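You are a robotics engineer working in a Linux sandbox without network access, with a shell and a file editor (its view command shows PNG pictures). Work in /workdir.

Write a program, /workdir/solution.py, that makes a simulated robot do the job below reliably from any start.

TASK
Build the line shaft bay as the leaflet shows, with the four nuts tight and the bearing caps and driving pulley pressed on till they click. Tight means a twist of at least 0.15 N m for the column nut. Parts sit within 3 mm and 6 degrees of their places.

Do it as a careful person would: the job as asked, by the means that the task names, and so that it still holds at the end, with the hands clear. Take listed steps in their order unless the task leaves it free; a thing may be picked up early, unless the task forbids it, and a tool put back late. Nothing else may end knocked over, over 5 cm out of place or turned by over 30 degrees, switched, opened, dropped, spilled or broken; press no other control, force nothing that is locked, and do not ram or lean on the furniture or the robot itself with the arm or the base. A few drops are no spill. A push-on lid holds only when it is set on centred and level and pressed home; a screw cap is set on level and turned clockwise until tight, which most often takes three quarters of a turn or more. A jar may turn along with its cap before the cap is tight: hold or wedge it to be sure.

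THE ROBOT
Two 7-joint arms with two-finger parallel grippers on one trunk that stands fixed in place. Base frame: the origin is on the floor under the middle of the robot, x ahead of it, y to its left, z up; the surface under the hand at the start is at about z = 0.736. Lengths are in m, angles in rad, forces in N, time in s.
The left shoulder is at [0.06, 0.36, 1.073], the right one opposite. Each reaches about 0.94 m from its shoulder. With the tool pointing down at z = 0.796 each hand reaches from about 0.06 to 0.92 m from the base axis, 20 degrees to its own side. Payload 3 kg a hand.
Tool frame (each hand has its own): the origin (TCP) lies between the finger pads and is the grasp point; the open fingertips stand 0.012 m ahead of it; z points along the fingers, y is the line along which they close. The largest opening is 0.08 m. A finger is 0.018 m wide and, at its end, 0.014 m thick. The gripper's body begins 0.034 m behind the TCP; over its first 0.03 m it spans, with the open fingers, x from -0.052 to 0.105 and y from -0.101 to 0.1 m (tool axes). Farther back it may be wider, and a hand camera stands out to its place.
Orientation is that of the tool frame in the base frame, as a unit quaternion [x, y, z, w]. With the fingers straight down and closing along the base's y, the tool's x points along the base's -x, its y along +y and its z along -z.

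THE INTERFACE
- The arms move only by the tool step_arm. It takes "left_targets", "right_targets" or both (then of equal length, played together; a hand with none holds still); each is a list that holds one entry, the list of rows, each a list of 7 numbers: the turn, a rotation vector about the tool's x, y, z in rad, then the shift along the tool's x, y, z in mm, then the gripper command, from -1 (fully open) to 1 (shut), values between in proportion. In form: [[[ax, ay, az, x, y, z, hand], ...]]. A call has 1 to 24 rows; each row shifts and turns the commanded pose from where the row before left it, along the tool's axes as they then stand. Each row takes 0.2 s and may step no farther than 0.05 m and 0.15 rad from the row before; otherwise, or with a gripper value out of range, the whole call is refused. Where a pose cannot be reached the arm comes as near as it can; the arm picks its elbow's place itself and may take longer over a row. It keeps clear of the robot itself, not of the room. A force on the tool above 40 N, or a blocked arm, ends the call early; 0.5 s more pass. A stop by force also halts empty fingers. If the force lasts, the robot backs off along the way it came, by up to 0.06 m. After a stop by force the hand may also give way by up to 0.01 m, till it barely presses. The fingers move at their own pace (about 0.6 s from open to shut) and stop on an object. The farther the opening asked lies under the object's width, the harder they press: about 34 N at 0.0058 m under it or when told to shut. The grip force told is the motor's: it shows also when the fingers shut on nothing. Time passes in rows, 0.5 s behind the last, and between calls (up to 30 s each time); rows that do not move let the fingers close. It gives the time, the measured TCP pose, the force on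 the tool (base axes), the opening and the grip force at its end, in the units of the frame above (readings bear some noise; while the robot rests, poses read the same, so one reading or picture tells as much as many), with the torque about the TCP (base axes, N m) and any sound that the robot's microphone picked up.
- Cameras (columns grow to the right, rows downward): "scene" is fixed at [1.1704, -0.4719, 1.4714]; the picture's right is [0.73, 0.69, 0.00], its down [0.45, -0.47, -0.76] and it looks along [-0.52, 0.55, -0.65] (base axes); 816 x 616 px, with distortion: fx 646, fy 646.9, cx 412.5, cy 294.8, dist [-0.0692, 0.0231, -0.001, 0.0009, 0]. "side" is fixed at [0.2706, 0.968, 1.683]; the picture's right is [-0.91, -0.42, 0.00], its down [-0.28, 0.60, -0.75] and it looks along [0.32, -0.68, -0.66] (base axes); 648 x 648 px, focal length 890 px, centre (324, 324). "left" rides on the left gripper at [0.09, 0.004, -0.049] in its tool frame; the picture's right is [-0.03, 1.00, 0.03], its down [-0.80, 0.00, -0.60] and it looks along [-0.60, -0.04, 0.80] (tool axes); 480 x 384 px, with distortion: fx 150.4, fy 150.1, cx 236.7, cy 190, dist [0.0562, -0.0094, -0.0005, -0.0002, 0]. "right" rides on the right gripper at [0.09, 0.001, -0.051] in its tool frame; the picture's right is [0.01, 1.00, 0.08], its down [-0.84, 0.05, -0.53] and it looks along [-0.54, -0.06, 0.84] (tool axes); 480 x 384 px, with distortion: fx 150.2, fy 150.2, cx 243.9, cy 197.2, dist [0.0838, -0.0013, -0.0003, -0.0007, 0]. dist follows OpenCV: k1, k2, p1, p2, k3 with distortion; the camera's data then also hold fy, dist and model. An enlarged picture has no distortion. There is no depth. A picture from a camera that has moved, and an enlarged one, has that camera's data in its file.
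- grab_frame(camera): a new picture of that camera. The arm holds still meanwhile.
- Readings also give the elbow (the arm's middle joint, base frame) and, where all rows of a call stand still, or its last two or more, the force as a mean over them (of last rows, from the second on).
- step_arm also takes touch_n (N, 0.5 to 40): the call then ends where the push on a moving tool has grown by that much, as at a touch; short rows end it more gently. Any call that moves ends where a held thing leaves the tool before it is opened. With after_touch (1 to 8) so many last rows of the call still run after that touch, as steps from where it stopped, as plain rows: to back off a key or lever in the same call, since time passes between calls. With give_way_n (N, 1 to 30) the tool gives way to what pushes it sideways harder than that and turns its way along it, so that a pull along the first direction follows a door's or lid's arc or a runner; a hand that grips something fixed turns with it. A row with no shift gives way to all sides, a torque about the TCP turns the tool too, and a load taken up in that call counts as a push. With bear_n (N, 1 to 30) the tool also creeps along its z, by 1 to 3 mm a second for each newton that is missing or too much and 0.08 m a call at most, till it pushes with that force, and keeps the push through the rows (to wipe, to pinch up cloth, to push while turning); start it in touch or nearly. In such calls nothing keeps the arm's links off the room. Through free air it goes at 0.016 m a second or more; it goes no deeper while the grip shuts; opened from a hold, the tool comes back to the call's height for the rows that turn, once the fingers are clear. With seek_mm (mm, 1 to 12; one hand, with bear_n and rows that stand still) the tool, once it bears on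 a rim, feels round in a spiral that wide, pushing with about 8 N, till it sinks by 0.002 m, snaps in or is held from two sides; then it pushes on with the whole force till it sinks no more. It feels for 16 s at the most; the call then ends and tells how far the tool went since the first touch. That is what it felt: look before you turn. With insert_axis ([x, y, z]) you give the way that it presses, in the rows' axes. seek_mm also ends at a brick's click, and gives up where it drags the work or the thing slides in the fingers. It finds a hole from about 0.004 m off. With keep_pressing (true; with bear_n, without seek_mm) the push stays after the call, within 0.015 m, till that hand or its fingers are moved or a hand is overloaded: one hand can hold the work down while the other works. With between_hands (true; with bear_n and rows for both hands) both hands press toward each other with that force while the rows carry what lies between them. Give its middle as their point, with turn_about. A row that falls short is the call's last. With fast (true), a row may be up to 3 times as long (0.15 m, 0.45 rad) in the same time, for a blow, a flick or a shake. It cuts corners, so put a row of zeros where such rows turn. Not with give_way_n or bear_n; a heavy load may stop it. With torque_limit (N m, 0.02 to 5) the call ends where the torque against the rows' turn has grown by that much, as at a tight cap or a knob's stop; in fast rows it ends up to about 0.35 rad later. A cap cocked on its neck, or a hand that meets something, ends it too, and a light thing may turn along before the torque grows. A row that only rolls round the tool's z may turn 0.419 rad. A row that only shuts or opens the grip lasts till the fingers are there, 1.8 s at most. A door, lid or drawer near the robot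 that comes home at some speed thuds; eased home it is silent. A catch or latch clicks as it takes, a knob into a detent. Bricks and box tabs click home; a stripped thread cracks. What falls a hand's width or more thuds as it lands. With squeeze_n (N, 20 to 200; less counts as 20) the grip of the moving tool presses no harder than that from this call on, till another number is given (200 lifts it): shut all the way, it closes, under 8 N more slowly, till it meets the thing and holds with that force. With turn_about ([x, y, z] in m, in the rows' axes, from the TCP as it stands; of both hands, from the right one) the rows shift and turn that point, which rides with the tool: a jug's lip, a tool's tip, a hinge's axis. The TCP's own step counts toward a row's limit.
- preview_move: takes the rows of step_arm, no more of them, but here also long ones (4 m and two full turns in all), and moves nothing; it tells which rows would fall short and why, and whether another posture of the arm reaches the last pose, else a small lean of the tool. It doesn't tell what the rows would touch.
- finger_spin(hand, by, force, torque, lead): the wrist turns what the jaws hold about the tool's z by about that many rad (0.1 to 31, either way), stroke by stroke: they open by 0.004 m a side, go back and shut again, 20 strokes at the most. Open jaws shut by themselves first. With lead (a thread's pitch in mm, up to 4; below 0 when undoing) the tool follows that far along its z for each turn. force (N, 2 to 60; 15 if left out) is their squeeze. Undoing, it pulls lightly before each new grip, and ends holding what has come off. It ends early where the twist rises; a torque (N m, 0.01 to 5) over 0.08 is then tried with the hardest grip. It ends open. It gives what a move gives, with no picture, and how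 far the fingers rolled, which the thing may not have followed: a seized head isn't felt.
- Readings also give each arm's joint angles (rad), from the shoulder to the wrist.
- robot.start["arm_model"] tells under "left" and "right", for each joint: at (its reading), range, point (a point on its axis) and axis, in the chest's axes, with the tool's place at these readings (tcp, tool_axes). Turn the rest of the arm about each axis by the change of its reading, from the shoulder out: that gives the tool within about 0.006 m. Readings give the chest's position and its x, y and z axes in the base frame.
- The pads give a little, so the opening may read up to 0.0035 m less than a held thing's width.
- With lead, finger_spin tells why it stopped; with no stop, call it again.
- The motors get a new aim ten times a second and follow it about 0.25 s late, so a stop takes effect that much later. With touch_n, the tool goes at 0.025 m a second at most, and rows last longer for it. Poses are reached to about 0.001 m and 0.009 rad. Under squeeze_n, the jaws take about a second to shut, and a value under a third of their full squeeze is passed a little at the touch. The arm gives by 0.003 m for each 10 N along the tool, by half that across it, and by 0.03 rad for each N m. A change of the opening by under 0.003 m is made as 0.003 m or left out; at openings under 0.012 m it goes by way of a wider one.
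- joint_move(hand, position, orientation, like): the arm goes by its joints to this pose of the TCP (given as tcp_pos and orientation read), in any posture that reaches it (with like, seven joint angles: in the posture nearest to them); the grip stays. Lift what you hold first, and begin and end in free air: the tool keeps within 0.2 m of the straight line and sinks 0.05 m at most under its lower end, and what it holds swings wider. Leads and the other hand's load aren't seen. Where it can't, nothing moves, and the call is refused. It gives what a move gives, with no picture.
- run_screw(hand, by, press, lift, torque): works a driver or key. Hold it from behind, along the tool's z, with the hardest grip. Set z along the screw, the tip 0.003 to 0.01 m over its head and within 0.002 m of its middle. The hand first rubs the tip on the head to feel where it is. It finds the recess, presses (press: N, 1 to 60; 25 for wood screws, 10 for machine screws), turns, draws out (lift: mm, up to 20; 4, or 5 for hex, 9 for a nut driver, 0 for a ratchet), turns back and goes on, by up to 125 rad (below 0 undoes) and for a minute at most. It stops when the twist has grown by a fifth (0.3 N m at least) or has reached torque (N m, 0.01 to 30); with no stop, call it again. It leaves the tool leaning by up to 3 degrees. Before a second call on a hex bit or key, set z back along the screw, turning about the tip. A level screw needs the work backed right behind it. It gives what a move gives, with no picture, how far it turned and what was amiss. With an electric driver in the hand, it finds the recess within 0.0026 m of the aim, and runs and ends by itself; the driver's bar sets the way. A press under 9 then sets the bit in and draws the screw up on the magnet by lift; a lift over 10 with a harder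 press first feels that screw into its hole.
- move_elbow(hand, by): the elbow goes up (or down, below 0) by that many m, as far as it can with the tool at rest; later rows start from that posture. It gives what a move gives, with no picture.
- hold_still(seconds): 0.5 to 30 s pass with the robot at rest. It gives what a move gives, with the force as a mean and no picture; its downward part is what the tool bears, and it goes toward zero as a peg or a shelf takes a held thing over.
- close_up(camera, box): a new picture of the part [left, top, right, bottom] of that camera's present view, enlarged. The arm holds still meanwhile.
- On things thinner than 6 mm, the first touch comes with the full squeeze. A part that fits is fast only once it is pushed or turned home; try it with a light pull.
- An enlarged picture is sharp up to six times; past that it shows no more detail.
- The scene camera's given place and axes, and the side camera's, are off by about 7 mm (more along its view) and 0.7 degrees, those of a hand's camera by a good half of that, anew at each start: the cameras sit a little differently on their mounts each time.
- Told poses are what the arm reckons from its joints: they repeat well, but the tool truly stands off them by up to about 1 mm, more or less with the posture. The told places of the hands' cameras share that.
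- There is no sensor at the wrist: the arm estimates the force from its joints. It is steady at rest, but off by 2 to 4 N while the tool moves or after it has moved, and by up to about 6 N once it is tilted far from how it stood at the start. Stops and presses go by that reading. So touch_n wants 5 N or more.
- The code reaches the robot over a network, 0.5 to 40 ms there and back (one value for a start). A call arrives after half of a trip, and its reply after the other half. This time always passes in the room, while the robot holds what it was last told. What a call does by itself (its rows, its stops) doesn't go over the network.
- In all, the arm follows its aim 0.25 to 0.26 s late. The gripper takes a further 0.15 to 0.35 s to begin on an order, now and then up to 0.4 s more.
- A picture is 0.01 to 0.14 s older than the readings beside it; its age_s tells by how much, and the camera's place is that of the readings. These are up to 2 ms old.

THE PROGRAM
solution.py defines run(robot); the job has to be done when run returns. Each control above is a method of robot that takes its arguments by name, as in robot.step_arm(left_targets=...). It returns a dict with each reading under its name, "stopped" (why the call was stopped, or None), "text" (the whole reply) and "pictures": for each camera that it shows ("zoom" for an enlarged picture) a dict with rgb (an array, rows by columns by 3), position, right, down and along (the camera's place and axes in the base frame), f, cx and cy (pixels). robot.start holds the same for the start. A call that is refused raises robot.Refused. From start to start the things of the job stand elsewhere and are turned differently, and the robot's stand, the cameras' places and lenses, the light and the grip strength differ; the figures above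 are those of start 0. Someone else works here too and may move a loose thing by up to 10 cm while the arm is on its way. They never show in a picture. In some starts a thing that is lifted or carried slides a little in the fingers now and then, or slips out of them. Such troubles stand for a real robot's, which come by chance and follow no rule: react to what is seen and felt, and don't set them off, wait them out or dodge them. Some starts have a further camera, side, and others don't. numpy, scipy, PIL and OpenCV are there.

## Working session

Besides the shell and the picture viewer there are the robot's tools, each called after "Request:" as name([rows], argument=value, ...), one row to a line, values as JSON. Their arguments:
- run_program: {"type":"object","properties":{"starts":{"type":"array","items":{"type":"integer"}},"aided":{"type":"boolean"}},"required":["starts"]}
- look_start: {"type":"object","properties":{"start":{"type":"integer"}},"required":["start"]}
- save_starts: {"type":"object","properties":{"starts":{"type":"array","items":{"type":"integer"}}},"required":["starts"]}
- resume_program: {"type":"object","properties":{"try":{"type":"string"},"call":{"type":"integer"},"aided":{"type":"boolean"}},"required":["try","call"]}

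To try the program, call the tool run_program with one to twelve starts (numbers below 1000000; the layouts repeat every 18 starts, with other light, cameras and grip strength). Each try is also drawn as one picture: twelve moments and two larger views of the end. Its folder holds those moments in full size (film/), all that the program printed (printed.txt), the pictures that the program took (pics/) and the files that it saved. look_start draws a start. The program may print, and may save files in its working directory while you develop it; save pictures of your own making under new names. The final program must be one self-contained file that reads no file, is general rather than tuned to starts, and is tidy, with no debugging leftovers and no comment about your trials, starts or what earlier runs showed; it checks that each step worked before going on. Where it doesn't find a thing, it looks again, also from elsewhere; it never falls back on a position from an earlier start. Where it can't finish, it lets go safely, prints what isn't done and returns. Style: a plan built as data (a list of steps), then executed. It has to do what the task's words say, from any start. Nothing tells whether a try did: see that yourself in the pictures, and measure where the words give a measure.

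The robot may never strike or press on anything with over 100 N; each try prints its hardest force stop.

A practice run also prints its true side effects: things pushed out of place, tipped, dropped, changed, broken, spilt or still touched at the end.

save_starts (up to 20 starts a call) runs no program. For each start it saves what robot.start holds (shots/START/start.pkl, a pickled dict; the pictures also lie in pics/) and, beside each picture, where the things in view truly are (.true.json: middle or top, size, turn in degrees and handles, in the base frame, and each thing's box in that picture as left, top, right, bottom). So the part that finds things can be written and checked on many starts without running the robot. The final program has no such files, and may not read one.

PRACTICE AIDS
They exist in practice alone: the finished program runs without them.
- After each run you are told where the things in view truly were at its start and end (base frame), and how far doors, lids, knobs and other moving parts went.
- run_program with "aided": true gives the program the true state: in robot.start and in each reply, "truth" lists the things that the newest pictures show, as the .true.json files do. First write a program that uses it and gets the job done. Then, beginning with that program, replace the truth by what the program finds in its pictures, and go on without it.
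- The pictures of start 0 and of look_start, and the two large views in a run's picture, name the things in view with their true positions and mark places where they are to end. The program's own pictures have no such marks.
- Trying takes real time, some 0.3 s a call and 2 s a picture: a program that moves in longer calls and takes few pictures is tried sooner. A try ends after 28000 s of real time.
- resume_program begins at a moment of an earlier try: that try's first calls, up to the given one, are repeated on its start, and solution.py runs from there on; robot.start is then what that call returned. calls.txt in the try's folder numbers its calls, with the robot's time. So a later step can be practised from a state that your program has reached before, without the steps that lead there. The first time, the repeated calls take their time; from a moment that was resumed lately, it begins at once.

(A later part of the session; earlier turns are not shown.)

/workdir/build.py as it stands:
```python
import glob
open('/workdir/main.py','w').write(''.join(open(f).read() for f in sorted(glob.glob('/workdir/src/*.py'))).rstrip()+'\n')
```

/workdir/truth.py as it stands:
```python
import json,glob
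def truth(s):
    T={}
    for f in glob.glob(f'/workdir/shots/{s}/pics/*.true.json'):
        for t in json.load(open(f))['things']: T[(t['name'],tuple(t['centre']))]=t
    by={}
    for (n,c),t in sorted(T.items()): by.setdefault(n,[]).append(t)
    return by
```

```bash
cd /workdir && ls && wc -l src/*.py dev.py build.py
```

```text
__pycache__
build.py
data
dev.py
lg.sh
main.py
montage.py
off.py
old
pics
runs
sheet.py
shots
solution.py
src
start0
states
t1.py
t10.py
t11.py
t12.py
t13.py
t14.py
t2.py
t3.py
t4.py
t5.py
t6.py
t7.py
t8.py
t9.py
truth.py
v
  182 src/10_geometry.py
   59 src/20_shapes.py
  229 src/30_vision.py
   73 src/35_chart.py
  195 src/40_arm.py
  254 src/50_bench.py
  156 src/60_survey.py
  250 src/70_skills.py
   17 src/80_plan.py
   92 dev.py
    2 build.py
 1509 total
```

```bash
cd /workdir && cat src/00*.py src/10_geometry.py src/20_shapes.py 2>/dev/null
```

```text
"""Build the line shaft bay as its leaflet shows.

The hand cameras are calibrated against the finger pads and the bay floor. Every part is then found by
fitting a model of its edges to enlarged pictures: on the table, in the fingers and in its place.
PLAN, at the end of the file, lists the steps. Lengths are in mm and angles in degrees throughout.
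"""
import itertools
from dataclasses import dataclass, field

import cv2
import numpy as np
from scipy.spatial import ConvexHull
from scipy.spatial.transform import Rotation


class Trouble(Exception):
    """A move or a step did not come out as it should."""


# ---------------------------------------------------------------- poses (4 x 4 matrices)

def frame(axes, origin):
    pose = np.eye(4)
    pose[:3, :3], pose[:3, 3] = axes, origin
    return pose


def shift(x=0.0, y=0.0, z=0.0):
    return frame(np.eye(3), (x, y, z))


def turn(x=0.0, y=0.0, z=0.0):
    return frame(cv2.Rodrigues(np.radians([x, y, z], dtype=float))[0], (0, 0, 0))


def nudge(six):
    """A shift (the first three numbers) and a turn (the last three) in one pose."""
    return shift(*six[:3]) @ turn(*six[3:6])


def level(x, y, z, yaw):
    return shift(x, y, z) @ turn(z=yaw)


def inverse(pose):
    return frame(pose[:3, :3].T, -pose[:3, :3].T @ pose[:3, 3])


def apply(pose, points):
    return np.asarray(points, float) @ pose[:3, :3].T + pose[:3, 3]


def wrap(angle, period=360.0):
    return (angle + period / 2) % period - period / 2


def bearing_of(vector):
    return np.degrees(np.arctan2(vector[1], vector[0]))


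def tilt_of(pose):
    return np.degrees(np.arccos(np.clip(pose[2, 2], -1, 1)))


def turn_between(a, b):
    """The rotation vector that turns pose a into pose b, in a's axes."""
    return Rotation.from_matrix(a[:3, :3].T @ b[:3, :3]).as_rotvec(degrees=True)


def distance(a, b):
    return np.linalg.norm(a[:3, 3] - b[:3, 3])


def angle_between(a, b):
    return np.linalg.norm(turn_between(a, b))


def blend(a, b, share):
    axes = a[:3, :3] @ turn(*turn_between(a, b) * share)[:3, :3]
    return frame(axes, a[:3, 3] + (b[:3, 3] - a[:3, 3]) * share)


DOWN = turn(y=180)


def hand_pose(point, yaw, lean=0.0):
    """The tool at a point. At yaw 0 its camera is on the robot's side; lean tips the fingers away from it."""
    return level(*point, yaw) @ DOWN @ turn(y=-lean)


def hand_yaw(pose):
    return wrap(bearing_of(pose[:3, 1]) - 90)


# ---------------------------------------------------------------- shapes

def box(x0, x1, y0, y1, z0, z1):
    return np.array(list(itertools.product((x0, x1), (y0, y1), (z0, z1))), float)


def slab(width, length, z0, z1, x=0.0, y=0.0):
    return box(x - width / 2, x + width / 2, y - length / 2, y + length / 2, z0, z1)


def circle(diameter, at, axis=2, y=0.0):
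    angles = np.arange(36) * np.pi / 18
    points = np.c_[np.cos(angles) * diameter / 2, np.sin(angles) * diameter / 2, np.full(36, float(at))]
    return np.roll(points, axis - 2, axis=1) + (0, y, 0)


def turned(*profile, axis=2, y=0.0):
    """A convex body of revolution, from pairs of a diameter and a place along the axis."""
    return np.vstack([circle(diameter, at, axis, y) for diameter, at in profile])


def rod(diameter, start, end, axis=2, y=0.0):
    return turned((diameter, start), (diameter, end), axis=axis, y=y)


def rectangle(width, length, z, x=0.0, y=0.0):
    return slab(width, length, z, z, x, y)[[0, 4, 6, 2]]


class Shape:
    """A union of convex solids, with marks (a closed line and the normal of its face) drawn on them."""

    def __init__(self, solids, marks=(), step=1.5, creases=True):
        self.solids, self.planes, lines, skin = solids, [], [], []
        for corners in solids:
            hull = ConvexHull(corners)
            self.planes.append(np.unique(hull.equations.round(5), axis=0))
            for i, others in enumerate(hull.neighbors):
                for j in others[others > i]:
                    n1, n2 = hull.equations[i, :3], hull.equations[j, :3]
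                    if n1 @ n2 < 0.9999:
                        a, b = corners[np.intersect1d(hull.simplices[i], hull.simplices[j])]
                        lines.append((a, b, n1, n2, creases and n1 @ n2 < 0.8))
                skin.append(self._cover(*corners[hull.simplices[i]], 2 * step))
        for outline, normal in marks:
            lines += [(a, b, normal, normal, True) for a, b in zip(outline, np.roll(outline, 1, axis=0))]
        samples = []
        for a, b, n1, n2, crease in lines:
            length = np.linalg.norm(b - a)
            count = max(1, int(length / step))
            samples += [np.r_[a + (b - a) * (k + 0.5) / count, (b - a) / length, n1, n2, crease, min(1, length / step)]
                        for k in range(count)]
        self.samples = np.array(samples)
        points = np.vstack(skin or [self.samples[:, :3]])
        self.cloud = points[np.unique((points / (2 * step)).round(), axis=0, return_index=True)[1]]
        self.low, self.high = points.min(0), points.max(0)
        self.corners = box(*np.c_[self.low, self.high].ravel())
        self.middle = (self.low + self.high) / 2

    @staticmethod
    def _cover(a, b, c, step):
        count = int(max(np.linalg.norm(b - a), np.linalg.norm(c - a), np.linalg.norm(c - b)) / step) + 1
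        u, v = np.mgrid[:count + 1, :count + 1].reshape(2, -1)
        keep = u + v <= count
        return a + np.outer(u[keep] / count, b - a) + np.outer(v[keep] / count, c - a)

    def hides(self, points, eye, margin=-0.15):
        """For each point, whether this shape stands between it and the eye."""
        hidden = np.zeros(len(points), bool)
        for planes in self.planes:
            outside = points @ planes[:, :3].T + planes[:, 3] - margin
            rate = (eye - points) @ planes[:, :3].T + 1e-9
            cross = -outside / rate
            enter = np.where(rate < 0, cross, 0).max(1)
            leave = np.where(rate > 0, cross, 1).min(1)
            hidden |= np.maximum(enter, 0) < np.minimum(leave, 1)
        return hidden

    def edges(self, eye):
        """Points, directions and weights of the edges that an eye sees."""
        s = self.samples
        first = ((eye - s[:, :3]) * s[:, 6:9]).sum(1) > 0
        second = ((eye - s[:, :3]) * s[:, 9:12]).sum(1) > 0
        s = s[(first != second) | (first & (s[:, 12] > 0))]
        s = s[~self.hides(s[:, :3], eye)]
        return s[:, :3], s[:, 3:6], s[:, 13]


UP = np.array([0.0, 0.0, 1.0])
ALONG = np.array([1.0, 0.0, 0.0])
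SIDES = (-1, 1)

# Places in the bay floor's frame: x runs along the shaft towards the pulley, y away from the robot.
FRAME_X, STUD_Y = 75.0, 55.0
DECK_Z, CAPITAL_Z, GIRDER_TOP_Z, SHAFT_Z, CHEEK_Z = 20.0, 124.0, 140.0, 155.6, 162.0
SHAFT_X, PULLEY_X = 12.7, 96.0
SOCKETS = [(x * FRAME_X, y * STUD_Y) for y in (1, -1) for x in SIDES]


def socket_walls(x, y):
    wall = np.array([(u, v, z) for u in (-17.6, 17.6)
                     for v, z in ((14.4, 20), (17.6, 20), (14.4, 29.2), (17.6, 29.2), (16.6, 30.5))])
    return [apply(level(x, y, 0, yaw), wall) for yaw in (0, 90, 180, 270)]


WALLS = [wall for socket in SOCKETS for wall in socket_walls(*socket)]
FLOOR = Shape([slab(249.4, 175.4, 0, 19.2)], step=3)
DECK = Shape(WALLS, [(rectangle(239.2, 167.8, 19.5), UP)], step=2, creases=False)
COLUMN = Shape([slab(27.9, 27.9, 0, 13.6), turned((24, 13), (24, 16.6), (16, 20.5)), turned((16.9, 15), (14.8, 101)),
                turned((14, 90), (22, 99.9)), slab(23.7, 23.7, 99.8, 104.1), turned((5.8, 103), (5.8, 132), (3.6, 133.6))])
GIRDER = Shape([slab(23.7, 145.8, 0, 16), slab(23.5, 38.8, 16, 22.6)],
               [(circle(7.9, 16, y=side * STUD_Y), UP) for side in SIDES], step=2)
NUT = Shape([rod(23.9, 4.2, 15.6)], [(circle(6.8, 15.6), UP)])
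BEARING = Shape([slab(16, 32, 0, 10.5)]
                + [np.vstack([box(-8, 8, side * 5.5, side * 16, 10.5, 19.5), box(-8, 8, side * 7.3, side * 16, 21, 21.8)])
                   for side in SIDES]
                + [turned((4, 21.8), (4, 27.8), (2, 29.3), y=side * 11.2) for side in SIDES], step=1.2)
CAP = Shape([slab(15.8, 32.9, 0, 11.7), turned((11, 15.8), (11, 21.8), (8, 23.3), (3, 24))],
            [(circle(5.1, 11.7, y=side * 11.2), UP) for side in SIDES], step=1.2)
SHAFT = Shape([turned((8, -105), (9.9, -103.9), (9.9, 103.9), (8, 105), axis=0)]
              + [rod(17.8, x, x + 4, axis=0) for x in (-77.7, 48.3, 82.7)]
              + [rod(*size, axis=0) for size in ((41.7, -60.3, -49.1), (34, -49.1, -38.1), (25.8, -38.1, -27.6),
                                                 (31.9, 5.5, 33.1))], step=2)
PULLEY = Shape([rod(51.9, -8.7, 8.7, axis=0)],
               [(circle(diameter, side * 8.7, axis=0), side * ALONG) for diameter in (46.1, 19.3) for side in SIDES],
               step=2)
CRADLE = Shape([box(-105, 78, -24, 24, -32.5, -26.5)] + [slab(16, 34, -26.5, 4, x) for x in (-88, 65)], step=3)
RACK = Shape([slab(36, 58, -30, -18)], step=3)
LEAFLET_LEAN = turn(x=60)
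LEAFLET = Shape([apply(LEAFLET_LEAN, box(-205, 205, 0, 299, -2, 0))],
                [(apply(LEAFLET_LEAN, rectangle(95, 69, 0, 100.5, 45.5)), LEAFLET_LEAN[:3, 2])], step=5)


def gripper_boxes(gap):
    """The hand as boxes (x0, x1, y0, y1, z0, z1) in the tool frame: pads, fingers, body, camera, wrist."""
    half = gap / 2
    return np.array([(-9, 9, half, half + 14, -6, 12), (-9, 9, -half - 14, -half, -6, 12),
                     (-11, 11, half + 5, half + 27, -34, -8), (-11, 11, -half - 27, -half - 5, -34, -8),
                     (-33, 33, -101, 101, -105, -34), (-52, -33, -20, 20, -90, -45),
                     (33, 110, -20, 20, -85, -35), (-60, 60, -60, 60, -280, -105)], float)


def pad_shape(gap):
    """The edges of the finger pads that the hand's own camera sees sharply."""
    lines = np.array([((8.7, 2, 10.3), (8.7, 6.5, 10.3)), ((-8.7, 1.5, -5), (-8.7, 6.5, -5)),
                      ((8.7, 9.43, -4.5), (8.7, 9.43, 9.5)), ((7.7, 8.04, -5.3), (-7.7, 8.04, -5.3))])
    return Shape([], [((line + (0, gap / 2, 0)) * (1, side, 1), ALONG) for line in lines for side in SIDES], step=1)
```

```bash
cd /workdir && cat src/30_vision.py src/35_chart.py
```

```text
# ---------------------------------------------------------------- pictures and edge fitting

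class View:
    """An enlarged picture of a hand camera, with where the hand stood for it."""

    def __init__(self, picture, arm):
        self.arm, self.tool, self.gap = arm, arm.pose, arm.gap
        self.told = camera_pose(picture)
        self.focal, self.centre = picture["f"], np.array([picture["cx"], picture["cy"]])
        self.rgb = cv2.GaussianBlur(picture["rgb"].astype(np.float32), (0, 0), 0.8)
        self.size = np.array(self.rgb.shape[1::-1])

    @property
    def pose(self):
        return self.told @ nudge(self.arm.camera_error)

    def project(self, points):
        """Pixels of points that are given in the camera's frame."""
        return points[..., :2] / np.maximum(points[..., 2:], 1) * self.focal + self.centre

    def pixels(self, points):
        return self.project(apply(inverse(self.pose), points))

    def inside(self, pixels, border=3):
        return ((pixels > border) & (pixels < self.size - 1 - border)).all(-1)

    def on_plane(self, pixels, z):
        pose = self.pose
        rays = np.c_[(pixels - self.centre) / self.focal, np.ones(len(pixels))] @ pose[:3, :3].T
        return pose[:3, 3] + rays * ((z - pose[2, 3]) / np.minimum(rays[:, 2:], -0.05))

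    def behind_hand(self, points, margin=0.3):
        """For points in the base frame, whether the fingers or the hand's body hide them."""
        to_tool = inverse(self.tool)
        start, eye = apply(to_tool, points)[:, None], apply(to_tool, self.pose[:3, 3])
        boxes = gripper_boxes(self.gap)[:5]
        rate = eye - start + 1e-9
        a, b = (boxes[:, 0::2] - margin - start) / rate, (boxes[:, 1::2] + margin - start) / rate
        return (np.maximum(np.minimum(a, b).max(2), 0) < np.minimum(np.maximum(a, b).min(2), 1)).any(1)

    def channel(self, shape):
        """The picture in which a shape's edges show best."""
        if shape is not DECK:
            return self.rgb
        rgb = self.rgb / self.arm.white * self.arm.white.mean()
        return np.clip((rgb[..., :1] - rgb[..., 2:]) / (rgb.sum(2, keepdims=True) + 30) * 600, 30, 150).repeat(3, 2)

    def edges(self, shape, pose, others=(), of_hand=False):
        """The edge points of a shape (in its own frame) that show here, with pixels, normals and weights."""
        eye = self.pose[:3, 3]
        points, directions, weights = shape.edges(apply(inverse(pose), eye))
        world = apply(pose, points)
        keep = self.inside(self.pixels(world))
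        if not of_hand:
            keep &= ~self.behind_hand(world)
        for other, other_pose in others:
            to_other = inverse(other_pose)
            keep[keep] = ~other.hides(apply(to_other, world[keep]), apply(to_other, eye))
        pixels = self.pixels(world[keep])
        along = self.pixels(apply(pose, points[keep] + 0.1 * directions[keep])) - pixels
        normals = along[:, ::-1] * (1, -1) / (np.linalg.norm(along, axis=1, keepdims=True) + 1e-9)
        return points[keep], pixels, normals, weights[keep]


def camera_pose(picture):
    axes = Rotation.from_matrix(np.array([picture["right"], picture["down"], picture["along"]]).T).as_matrix()
    return frame(axes, np.array(picture["position"]) * 1000)


def sample(image, pixels):
    pixels = pixels.astype(np.float32)
    return cv2.remap(image, pixels[..., 0], pixels[..., 1], cv2.INTER_LINEAR, borderMode=cv2.BORDER_REPLICATE)


def nearest_edges(image, pixels, normals, reach):
    """How far along each normal the likeliest edge lies, and how clear it is (0 to 1)."""
    steps = np.arange(-int(reach) - 2, int(reach) + 3)
    across = pixels[:, None] + normals[:, None] * steps[:, None]
    along = normals[:, None, ::-1] * (1, -1)
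    profile = sum(sample(image, across + along * k) for k in range(-2, 3)) / 5
    slope = np.linalg.norm(profile[:, 2:] - profile[:, :-2], axis=2) / 2
    inner = slope[:, 1:-1]
    peaks = (inner >= slope[:, :-2]) & (inner > slope[:, 2:]) & (inner > 1.2)
    best = (peaks * inner / (inner + 6) * np.exp(-(steps[2:-2] / reach) ** 2)).argmax(1)
    rows = np.arange(len(best))
    a, b, c = (slope[rows, best + k] for k in range(3))
    offsets = steps[2:-2][best] + np.clip((a - c) / (2 * np.minimum(a - 2 * b + c, -1e-6)), -0.5, 0.5)
    return offsets, peaks[rows, best] * b * b / (b * b + 9)


@dataclass
class Sight:
    """One shape in one view; place(x) gives the camera's pose and the shape's for the unknowns x."""
    view: View
    shape: Shape
    place: object
    others: list = ()
    of_hand: bool = False


def adjust(sights, spread, reaches):
    """Fit unknowns (zero, give or take spread) so that the model edges meet those of the pictures.

    Returns the unknowns, the share of the edges that were met, and the length of edge in view.
    """
    spread = np.asarray(spread, float)
    free = np.flatnonzero(spread)
    x, met, length = np.zeros(len(spread)), 0.0, 0.0
    images = [sight.view.channel(sight.shape) for sight in sights]
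    for reach in reaches:
        slopes, offsets, clearness, weights, tolerances = [], [], [], [], []
        for sight, image in zip(sights, images):
            view = sight.view
            camera, pose = sight.place(x)
            points, pixels, normals, weight = view.edges(sight.shape, view.pose @ inverse(camera) @ pose,
                                                         sight.others, sight.of_hand)
            if len(points) < 4:
                continue
            scale = view.focal / np.median(apply(inverse(camera) @ pose, points)[:, 2])
            offset, clear = nearest_edges(image, pixels, normals, np.clip(reach * scale, 2, 40))
            columns = []
            for k in free:
                camera, pose = sight.place(x + 0.01 * (np.arange(len(x)) == k))
                columns.append(((view.project(apply(inverse(camera) @ pose, points)) - pixels) * normals).sum(1) / 0.01)
            slopes.append(np.array(columns).T)
            offsets.append(offset)
            clearness.append(clear)
            weights.append(weight)
            tolerances.append(np.full((len(points), 2), (max(0.5, reach * scale / 4), max(1.0, 0.3 * scale))))
        if not slopes:
            return x, 0.0, 0.0
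        slope, offset, clear, weight, tolerance = map(np.concatenate, (slopes, offsets, clearness, weights, tolerances))
        prior, step = 1 / spread[free] ** 2, np.zeros(len(free))
        for _ in range(6):
            trust = 0.1 * weight * clear / tolerance[:, 0] ** 2 / (1 + ((offset - slope @ step) / tolerance[:, 0]) ** 2)
            step = np.linalg.solve((slope.T * trust) @ slope + np.diag(prior), (slope.T * trust) @ offset - prior * x[free])
        x[free] += step
        length = weight.sum()
        met = (weight * clear * (np.abs(offset - slope @ step) < tolerance[:, 1])).sum() / length
    return x, met, length


FINE = (1.5, 1.0, 0.7, 0.5, 0.5)
WIDE = (5, 4, 3, 2) + FINE


def fit(shape, pose, views, spread, others=(), reaches=FINE, axes=None):
    """Refine a shape's pose by shifts and turns in the frame `axes`; returns it with the share of edges met."""
    axes = shift(*pose[:3, 3]) if axes is None else axes
    local = inverse(axes) @ pose

    def placer(camera):
        return lambda x: (camera, axes @ nudge(x) @ local)

    x, met, length = adjust([Sight(view, shape, placer(view.pose), others) for view in views], spread, reaches)
    return axes @ nudge(x) @ local, met * min(1, length / 25)


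def edge_maps(image, blur):
    """How clear an edge there is at each pixel, for each of eight directions."""
    image = cv2.GaussianBlur(image, (0, 0), max(0.5, 0.25 * blur))
    dx, dy = cv2.Sobel(image, -1, 1, 0, scale=1 / 8), cv2.Sobel(image, -1, 0, 1, scale=1 / 8)
    maps = []
    for angle in np.arange(8) * np.pi / 8:
        slope = np.linalg.norm(dx * np.cos(angle) + dy * np.sin(angle), axis=2)
        slope = np.maximum(slope - 0.7 * np.linalg.norm(dy * np.cos(angle) - dx * np.sin(angle), axis=2), 0)
        maps.append(cv2.GaussianBlur(slope / (slope + 4), (0, 0), max(0.5, 0.4 * blur)))
    return np.pad(np.array(maps), ((0, 0), (1, 1), (1, 1)))


def search(shape, poses, views, span, step=1.0, others=(), plane=np.eye(3)[:2], keep=3, of_hand=False):
    """Try the poses, each shifted up to span along the plane's two directions; returns the best few."""
    anchor = apply(poses[0], shape.middle)
    maps = [edge_maps(view.channel(shape), step * view.focal / np.linalg.norm(anchor - view.pose[:3, 3]))
            for view in views]
    ticks = np.arange(-span, span + step / 2, step)
    shifts = np.array(list(itertools.product(ticks, ticks))) @ plane
    found = []
    for pose in poses:
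        scores, total = np.zeros(len(shifts)), 1.0
        for view, clearness in zip(views, maps):
            points, _, normals, weights = view.edges(shape, pose, others, of_hand)
            thin = slice(None, None, 1 + len(points) // 160)
            bins = (np.arctan2(normals[thin, 1], normals[thin, 0]) * 8 / np.pi).round().astype(int) % 8
            to_camera = inverse(view.pose)
            pixels = view.project(apply(to_camera @ pose, points[thin]) + (shifts @ to_camera[:3, :3].T)[:, None])
            pixels = np.clip(pixels.round().astype(int) + 1, 0, view.size + 1)
            scores += clearness[bins, pixels[..., 1], pixels[..., 0]] @ weights[thin]
            total += weights[thin].sum()
        found.append((scores.max() / total, shift(*shifts[scores.argmax()]) @ pose))
    return [pose for _, pose in sorted(found, key=lambda entry: -entry[0])[:keep]]


def best_fit(shape, poses, views, span, spread, others=(), step=1.0, **options):
    """Search round the poses in the last view, refine the best finds in all views and return the best."""
    finds = search(shape, poses, views[-1:], span, step, others, **options)
    reaches = (2 * step, 1.5 * step) + FINE
    return max((fit(shape, pose, views, spread, others, reaches) for pose in finds), key=lambda found: found[1])


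def calibrate(arm, pad_views, floor_views=(), floor=np.eye(4), reaches=FINE):
    """Correct where the camera sits on the hand; returns the floor's pose and the share of edges met."""
    error = arm.camera_error.copy()

    def placer(view, place):
        return lambda x: (view.told @ nudge(error + x[:6]), place(view, x))

    sights = [Sight(view, pad_shape(view.gap), placer(view, lambda view, x: view.tool), of_hand=True)
              for view in pad_views]
    sights += [Sight(view, DECK, placer(view, lambda view, x: floor @ nudge(x[6:]))) for view in floor_views]
    x, met, _ = adjust(sights, (2, 2, 3, 0.5, 0.5, 0.5, 8, 8, 8, 0, 0, 2), reaches)
    arm.camera_error = error + x[:6]
    return floor @ nudge(x[6:]), met


def calibrate_on_pads(arm, views):
    """A first place for the camera, from two pictures of the open pads and two of the half-shut ones."""
    view, trials = views[0], []
    eye = view.pose[:3, 3]
    ray = (view.tool[:3, 3] - eye) / np.linalg.norm(view.tool[:3, 3] - eye)
    across = np.array([view.tool[:3, 1], np.cross(ray, view.tool[:3, 1])])
    depths = [shift(*ray * depth) @ view.tool for depth in np.arange(-18, 19, 1.5)]
    for pose in search(pad_shape(view.gap), depths, views[:2], 12, 0.6, plane=across, of_hand=True):
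        arm.camera_error = np.r_[view.told[:3, :3].T @ (view.tool - pose)[:3, 3], 0, 0, 0]
        trials.append((calibrate(arm, views)[1], arm.camera_error))
    met, arm.camera_error = max(trials, key=lambda trial: trial[0])
    return met


# ---------------------------------------------------------------- colours and the chart of the table

CELL = 4.0
CELLS = np.stack(np.meshgrid(np.arange(340, 1160, CELL), np.arange(-820, 820, CELL), indexing="ij"), -1)


def table_white(view, table):
    """The colour of the table's cloth in this view."""
    points = np.array([(x, y, table) for x in range(580, 900, 10) for y in range(-500, 500, 10)], float)
    pixels = view.pixels(points)
    colours = sample(view.rgb, pixels[view.inside(pixels) & ~view.behind_hand(points, 3)][None])[0]
    return np.median(colours[colours.min(1) >= np.percentile(colours.min(1), 65)], axis=0)


def colour_masks(view):
    """Which pixels have which of the kit's colours, judged against the table's white."""
    rgb = view.rgb / view.arm.white
    value = rgb.max(2)
    pale = (value - rgb.min(2)) < 0.2 * value
    bright = np.percentile(value[pale], 80) if pale.mean() > 0.05 else 1.0
    hue, saturation, value = cv2.split(cv2.cvtColor((rgb / bright).astype(np.float32), cv2.COLOR_RGB2HSV))
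    return {"green": (hue > 75) & (hue < 175) & (saturation > 0.2),
            "blue": (hue > 180) & (hue < 250) & (saturation > 0.25),
            "warm": ((hue < 70) | (hue > 330)) & (saturation > 0.2),
            "black": (value < 0.45) & (saturation < 0.4),
            "any": (saturation > 0.17) | (value < 0.45)}


def grown(cells, margin):
    """A mask of cells, widened by a margin (or narrowed, if that is below zero)."""
    if margin < 0:
        return ~grown(~cells, -margin)
    return cv2.distanceTransform((~cells).astype(np.uint8), cv2.DIST_L2, 5) * CELL <= margin


def covered(clouds):
    """The cells under the convex outlines of the clouds."""
    cells = np.zeros(CELLS.shape[:2], np.uint8)
    for cloud in clouds:
        indices = ((cloud[:, 1::-1] - CELLS[0, 0, ::-1]) / CELL).round().astype(np.int32)
        cv2.fillConvexPoly(cells, cv2.convexHull(indices), 1)
    return cells > 0


def silhouettes(view, things):
    """The pixels that the things cover."""
    mask = np.zeros(view.rgb.shape[:2], np.uint8)
    for thing in things:
        for solid in thing.shape.solids:
            pixels = np.clip(view.pixels(apply(thing.pose, solid)), -5000, 5000)
            cv2.fillConvexPoly(mask, cv2.convexHull(pixels.round().astype(np.int32)), 1)
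    return cv2.dilate(mask, np.ones((5, 5), np.uint8)) > 0


def chart(view, mask, heights):
    """The cells of the table over which the view shows the mask at all of these heights."""
    found = np.ones(CELLS.shape[:2], bool)
    for z in heights:
        points = np.dstack([CELLS, np.full(CELLS.shape[:2], z)])
        pixels = view.pixels(points)
        found &= view.inside(pixels) & (sample(mask.astype(np.float32), pixels) > 0.5)
        found[found] = ~view.behind_hand(points[found], 3)
    return found


def patches(cells, shortest, longest):
    """The middles of the connected groups of cells whose length lies in a range, the largest first."""
    count, labels = cv2.connectedComponents(cells.astype(np.uint8))
    groups = sorted((CELLS[labels == label].astype(np.float32) for label in range(1, count)), key=len, reverse=True)
    outlines = [cv2.minAreaRect(group) for group in groups if len(group) > 4]
    return [np.array(centre) for centre, sides, _ in outlines if shortest <= max(sides) + CELL <= longest]
```

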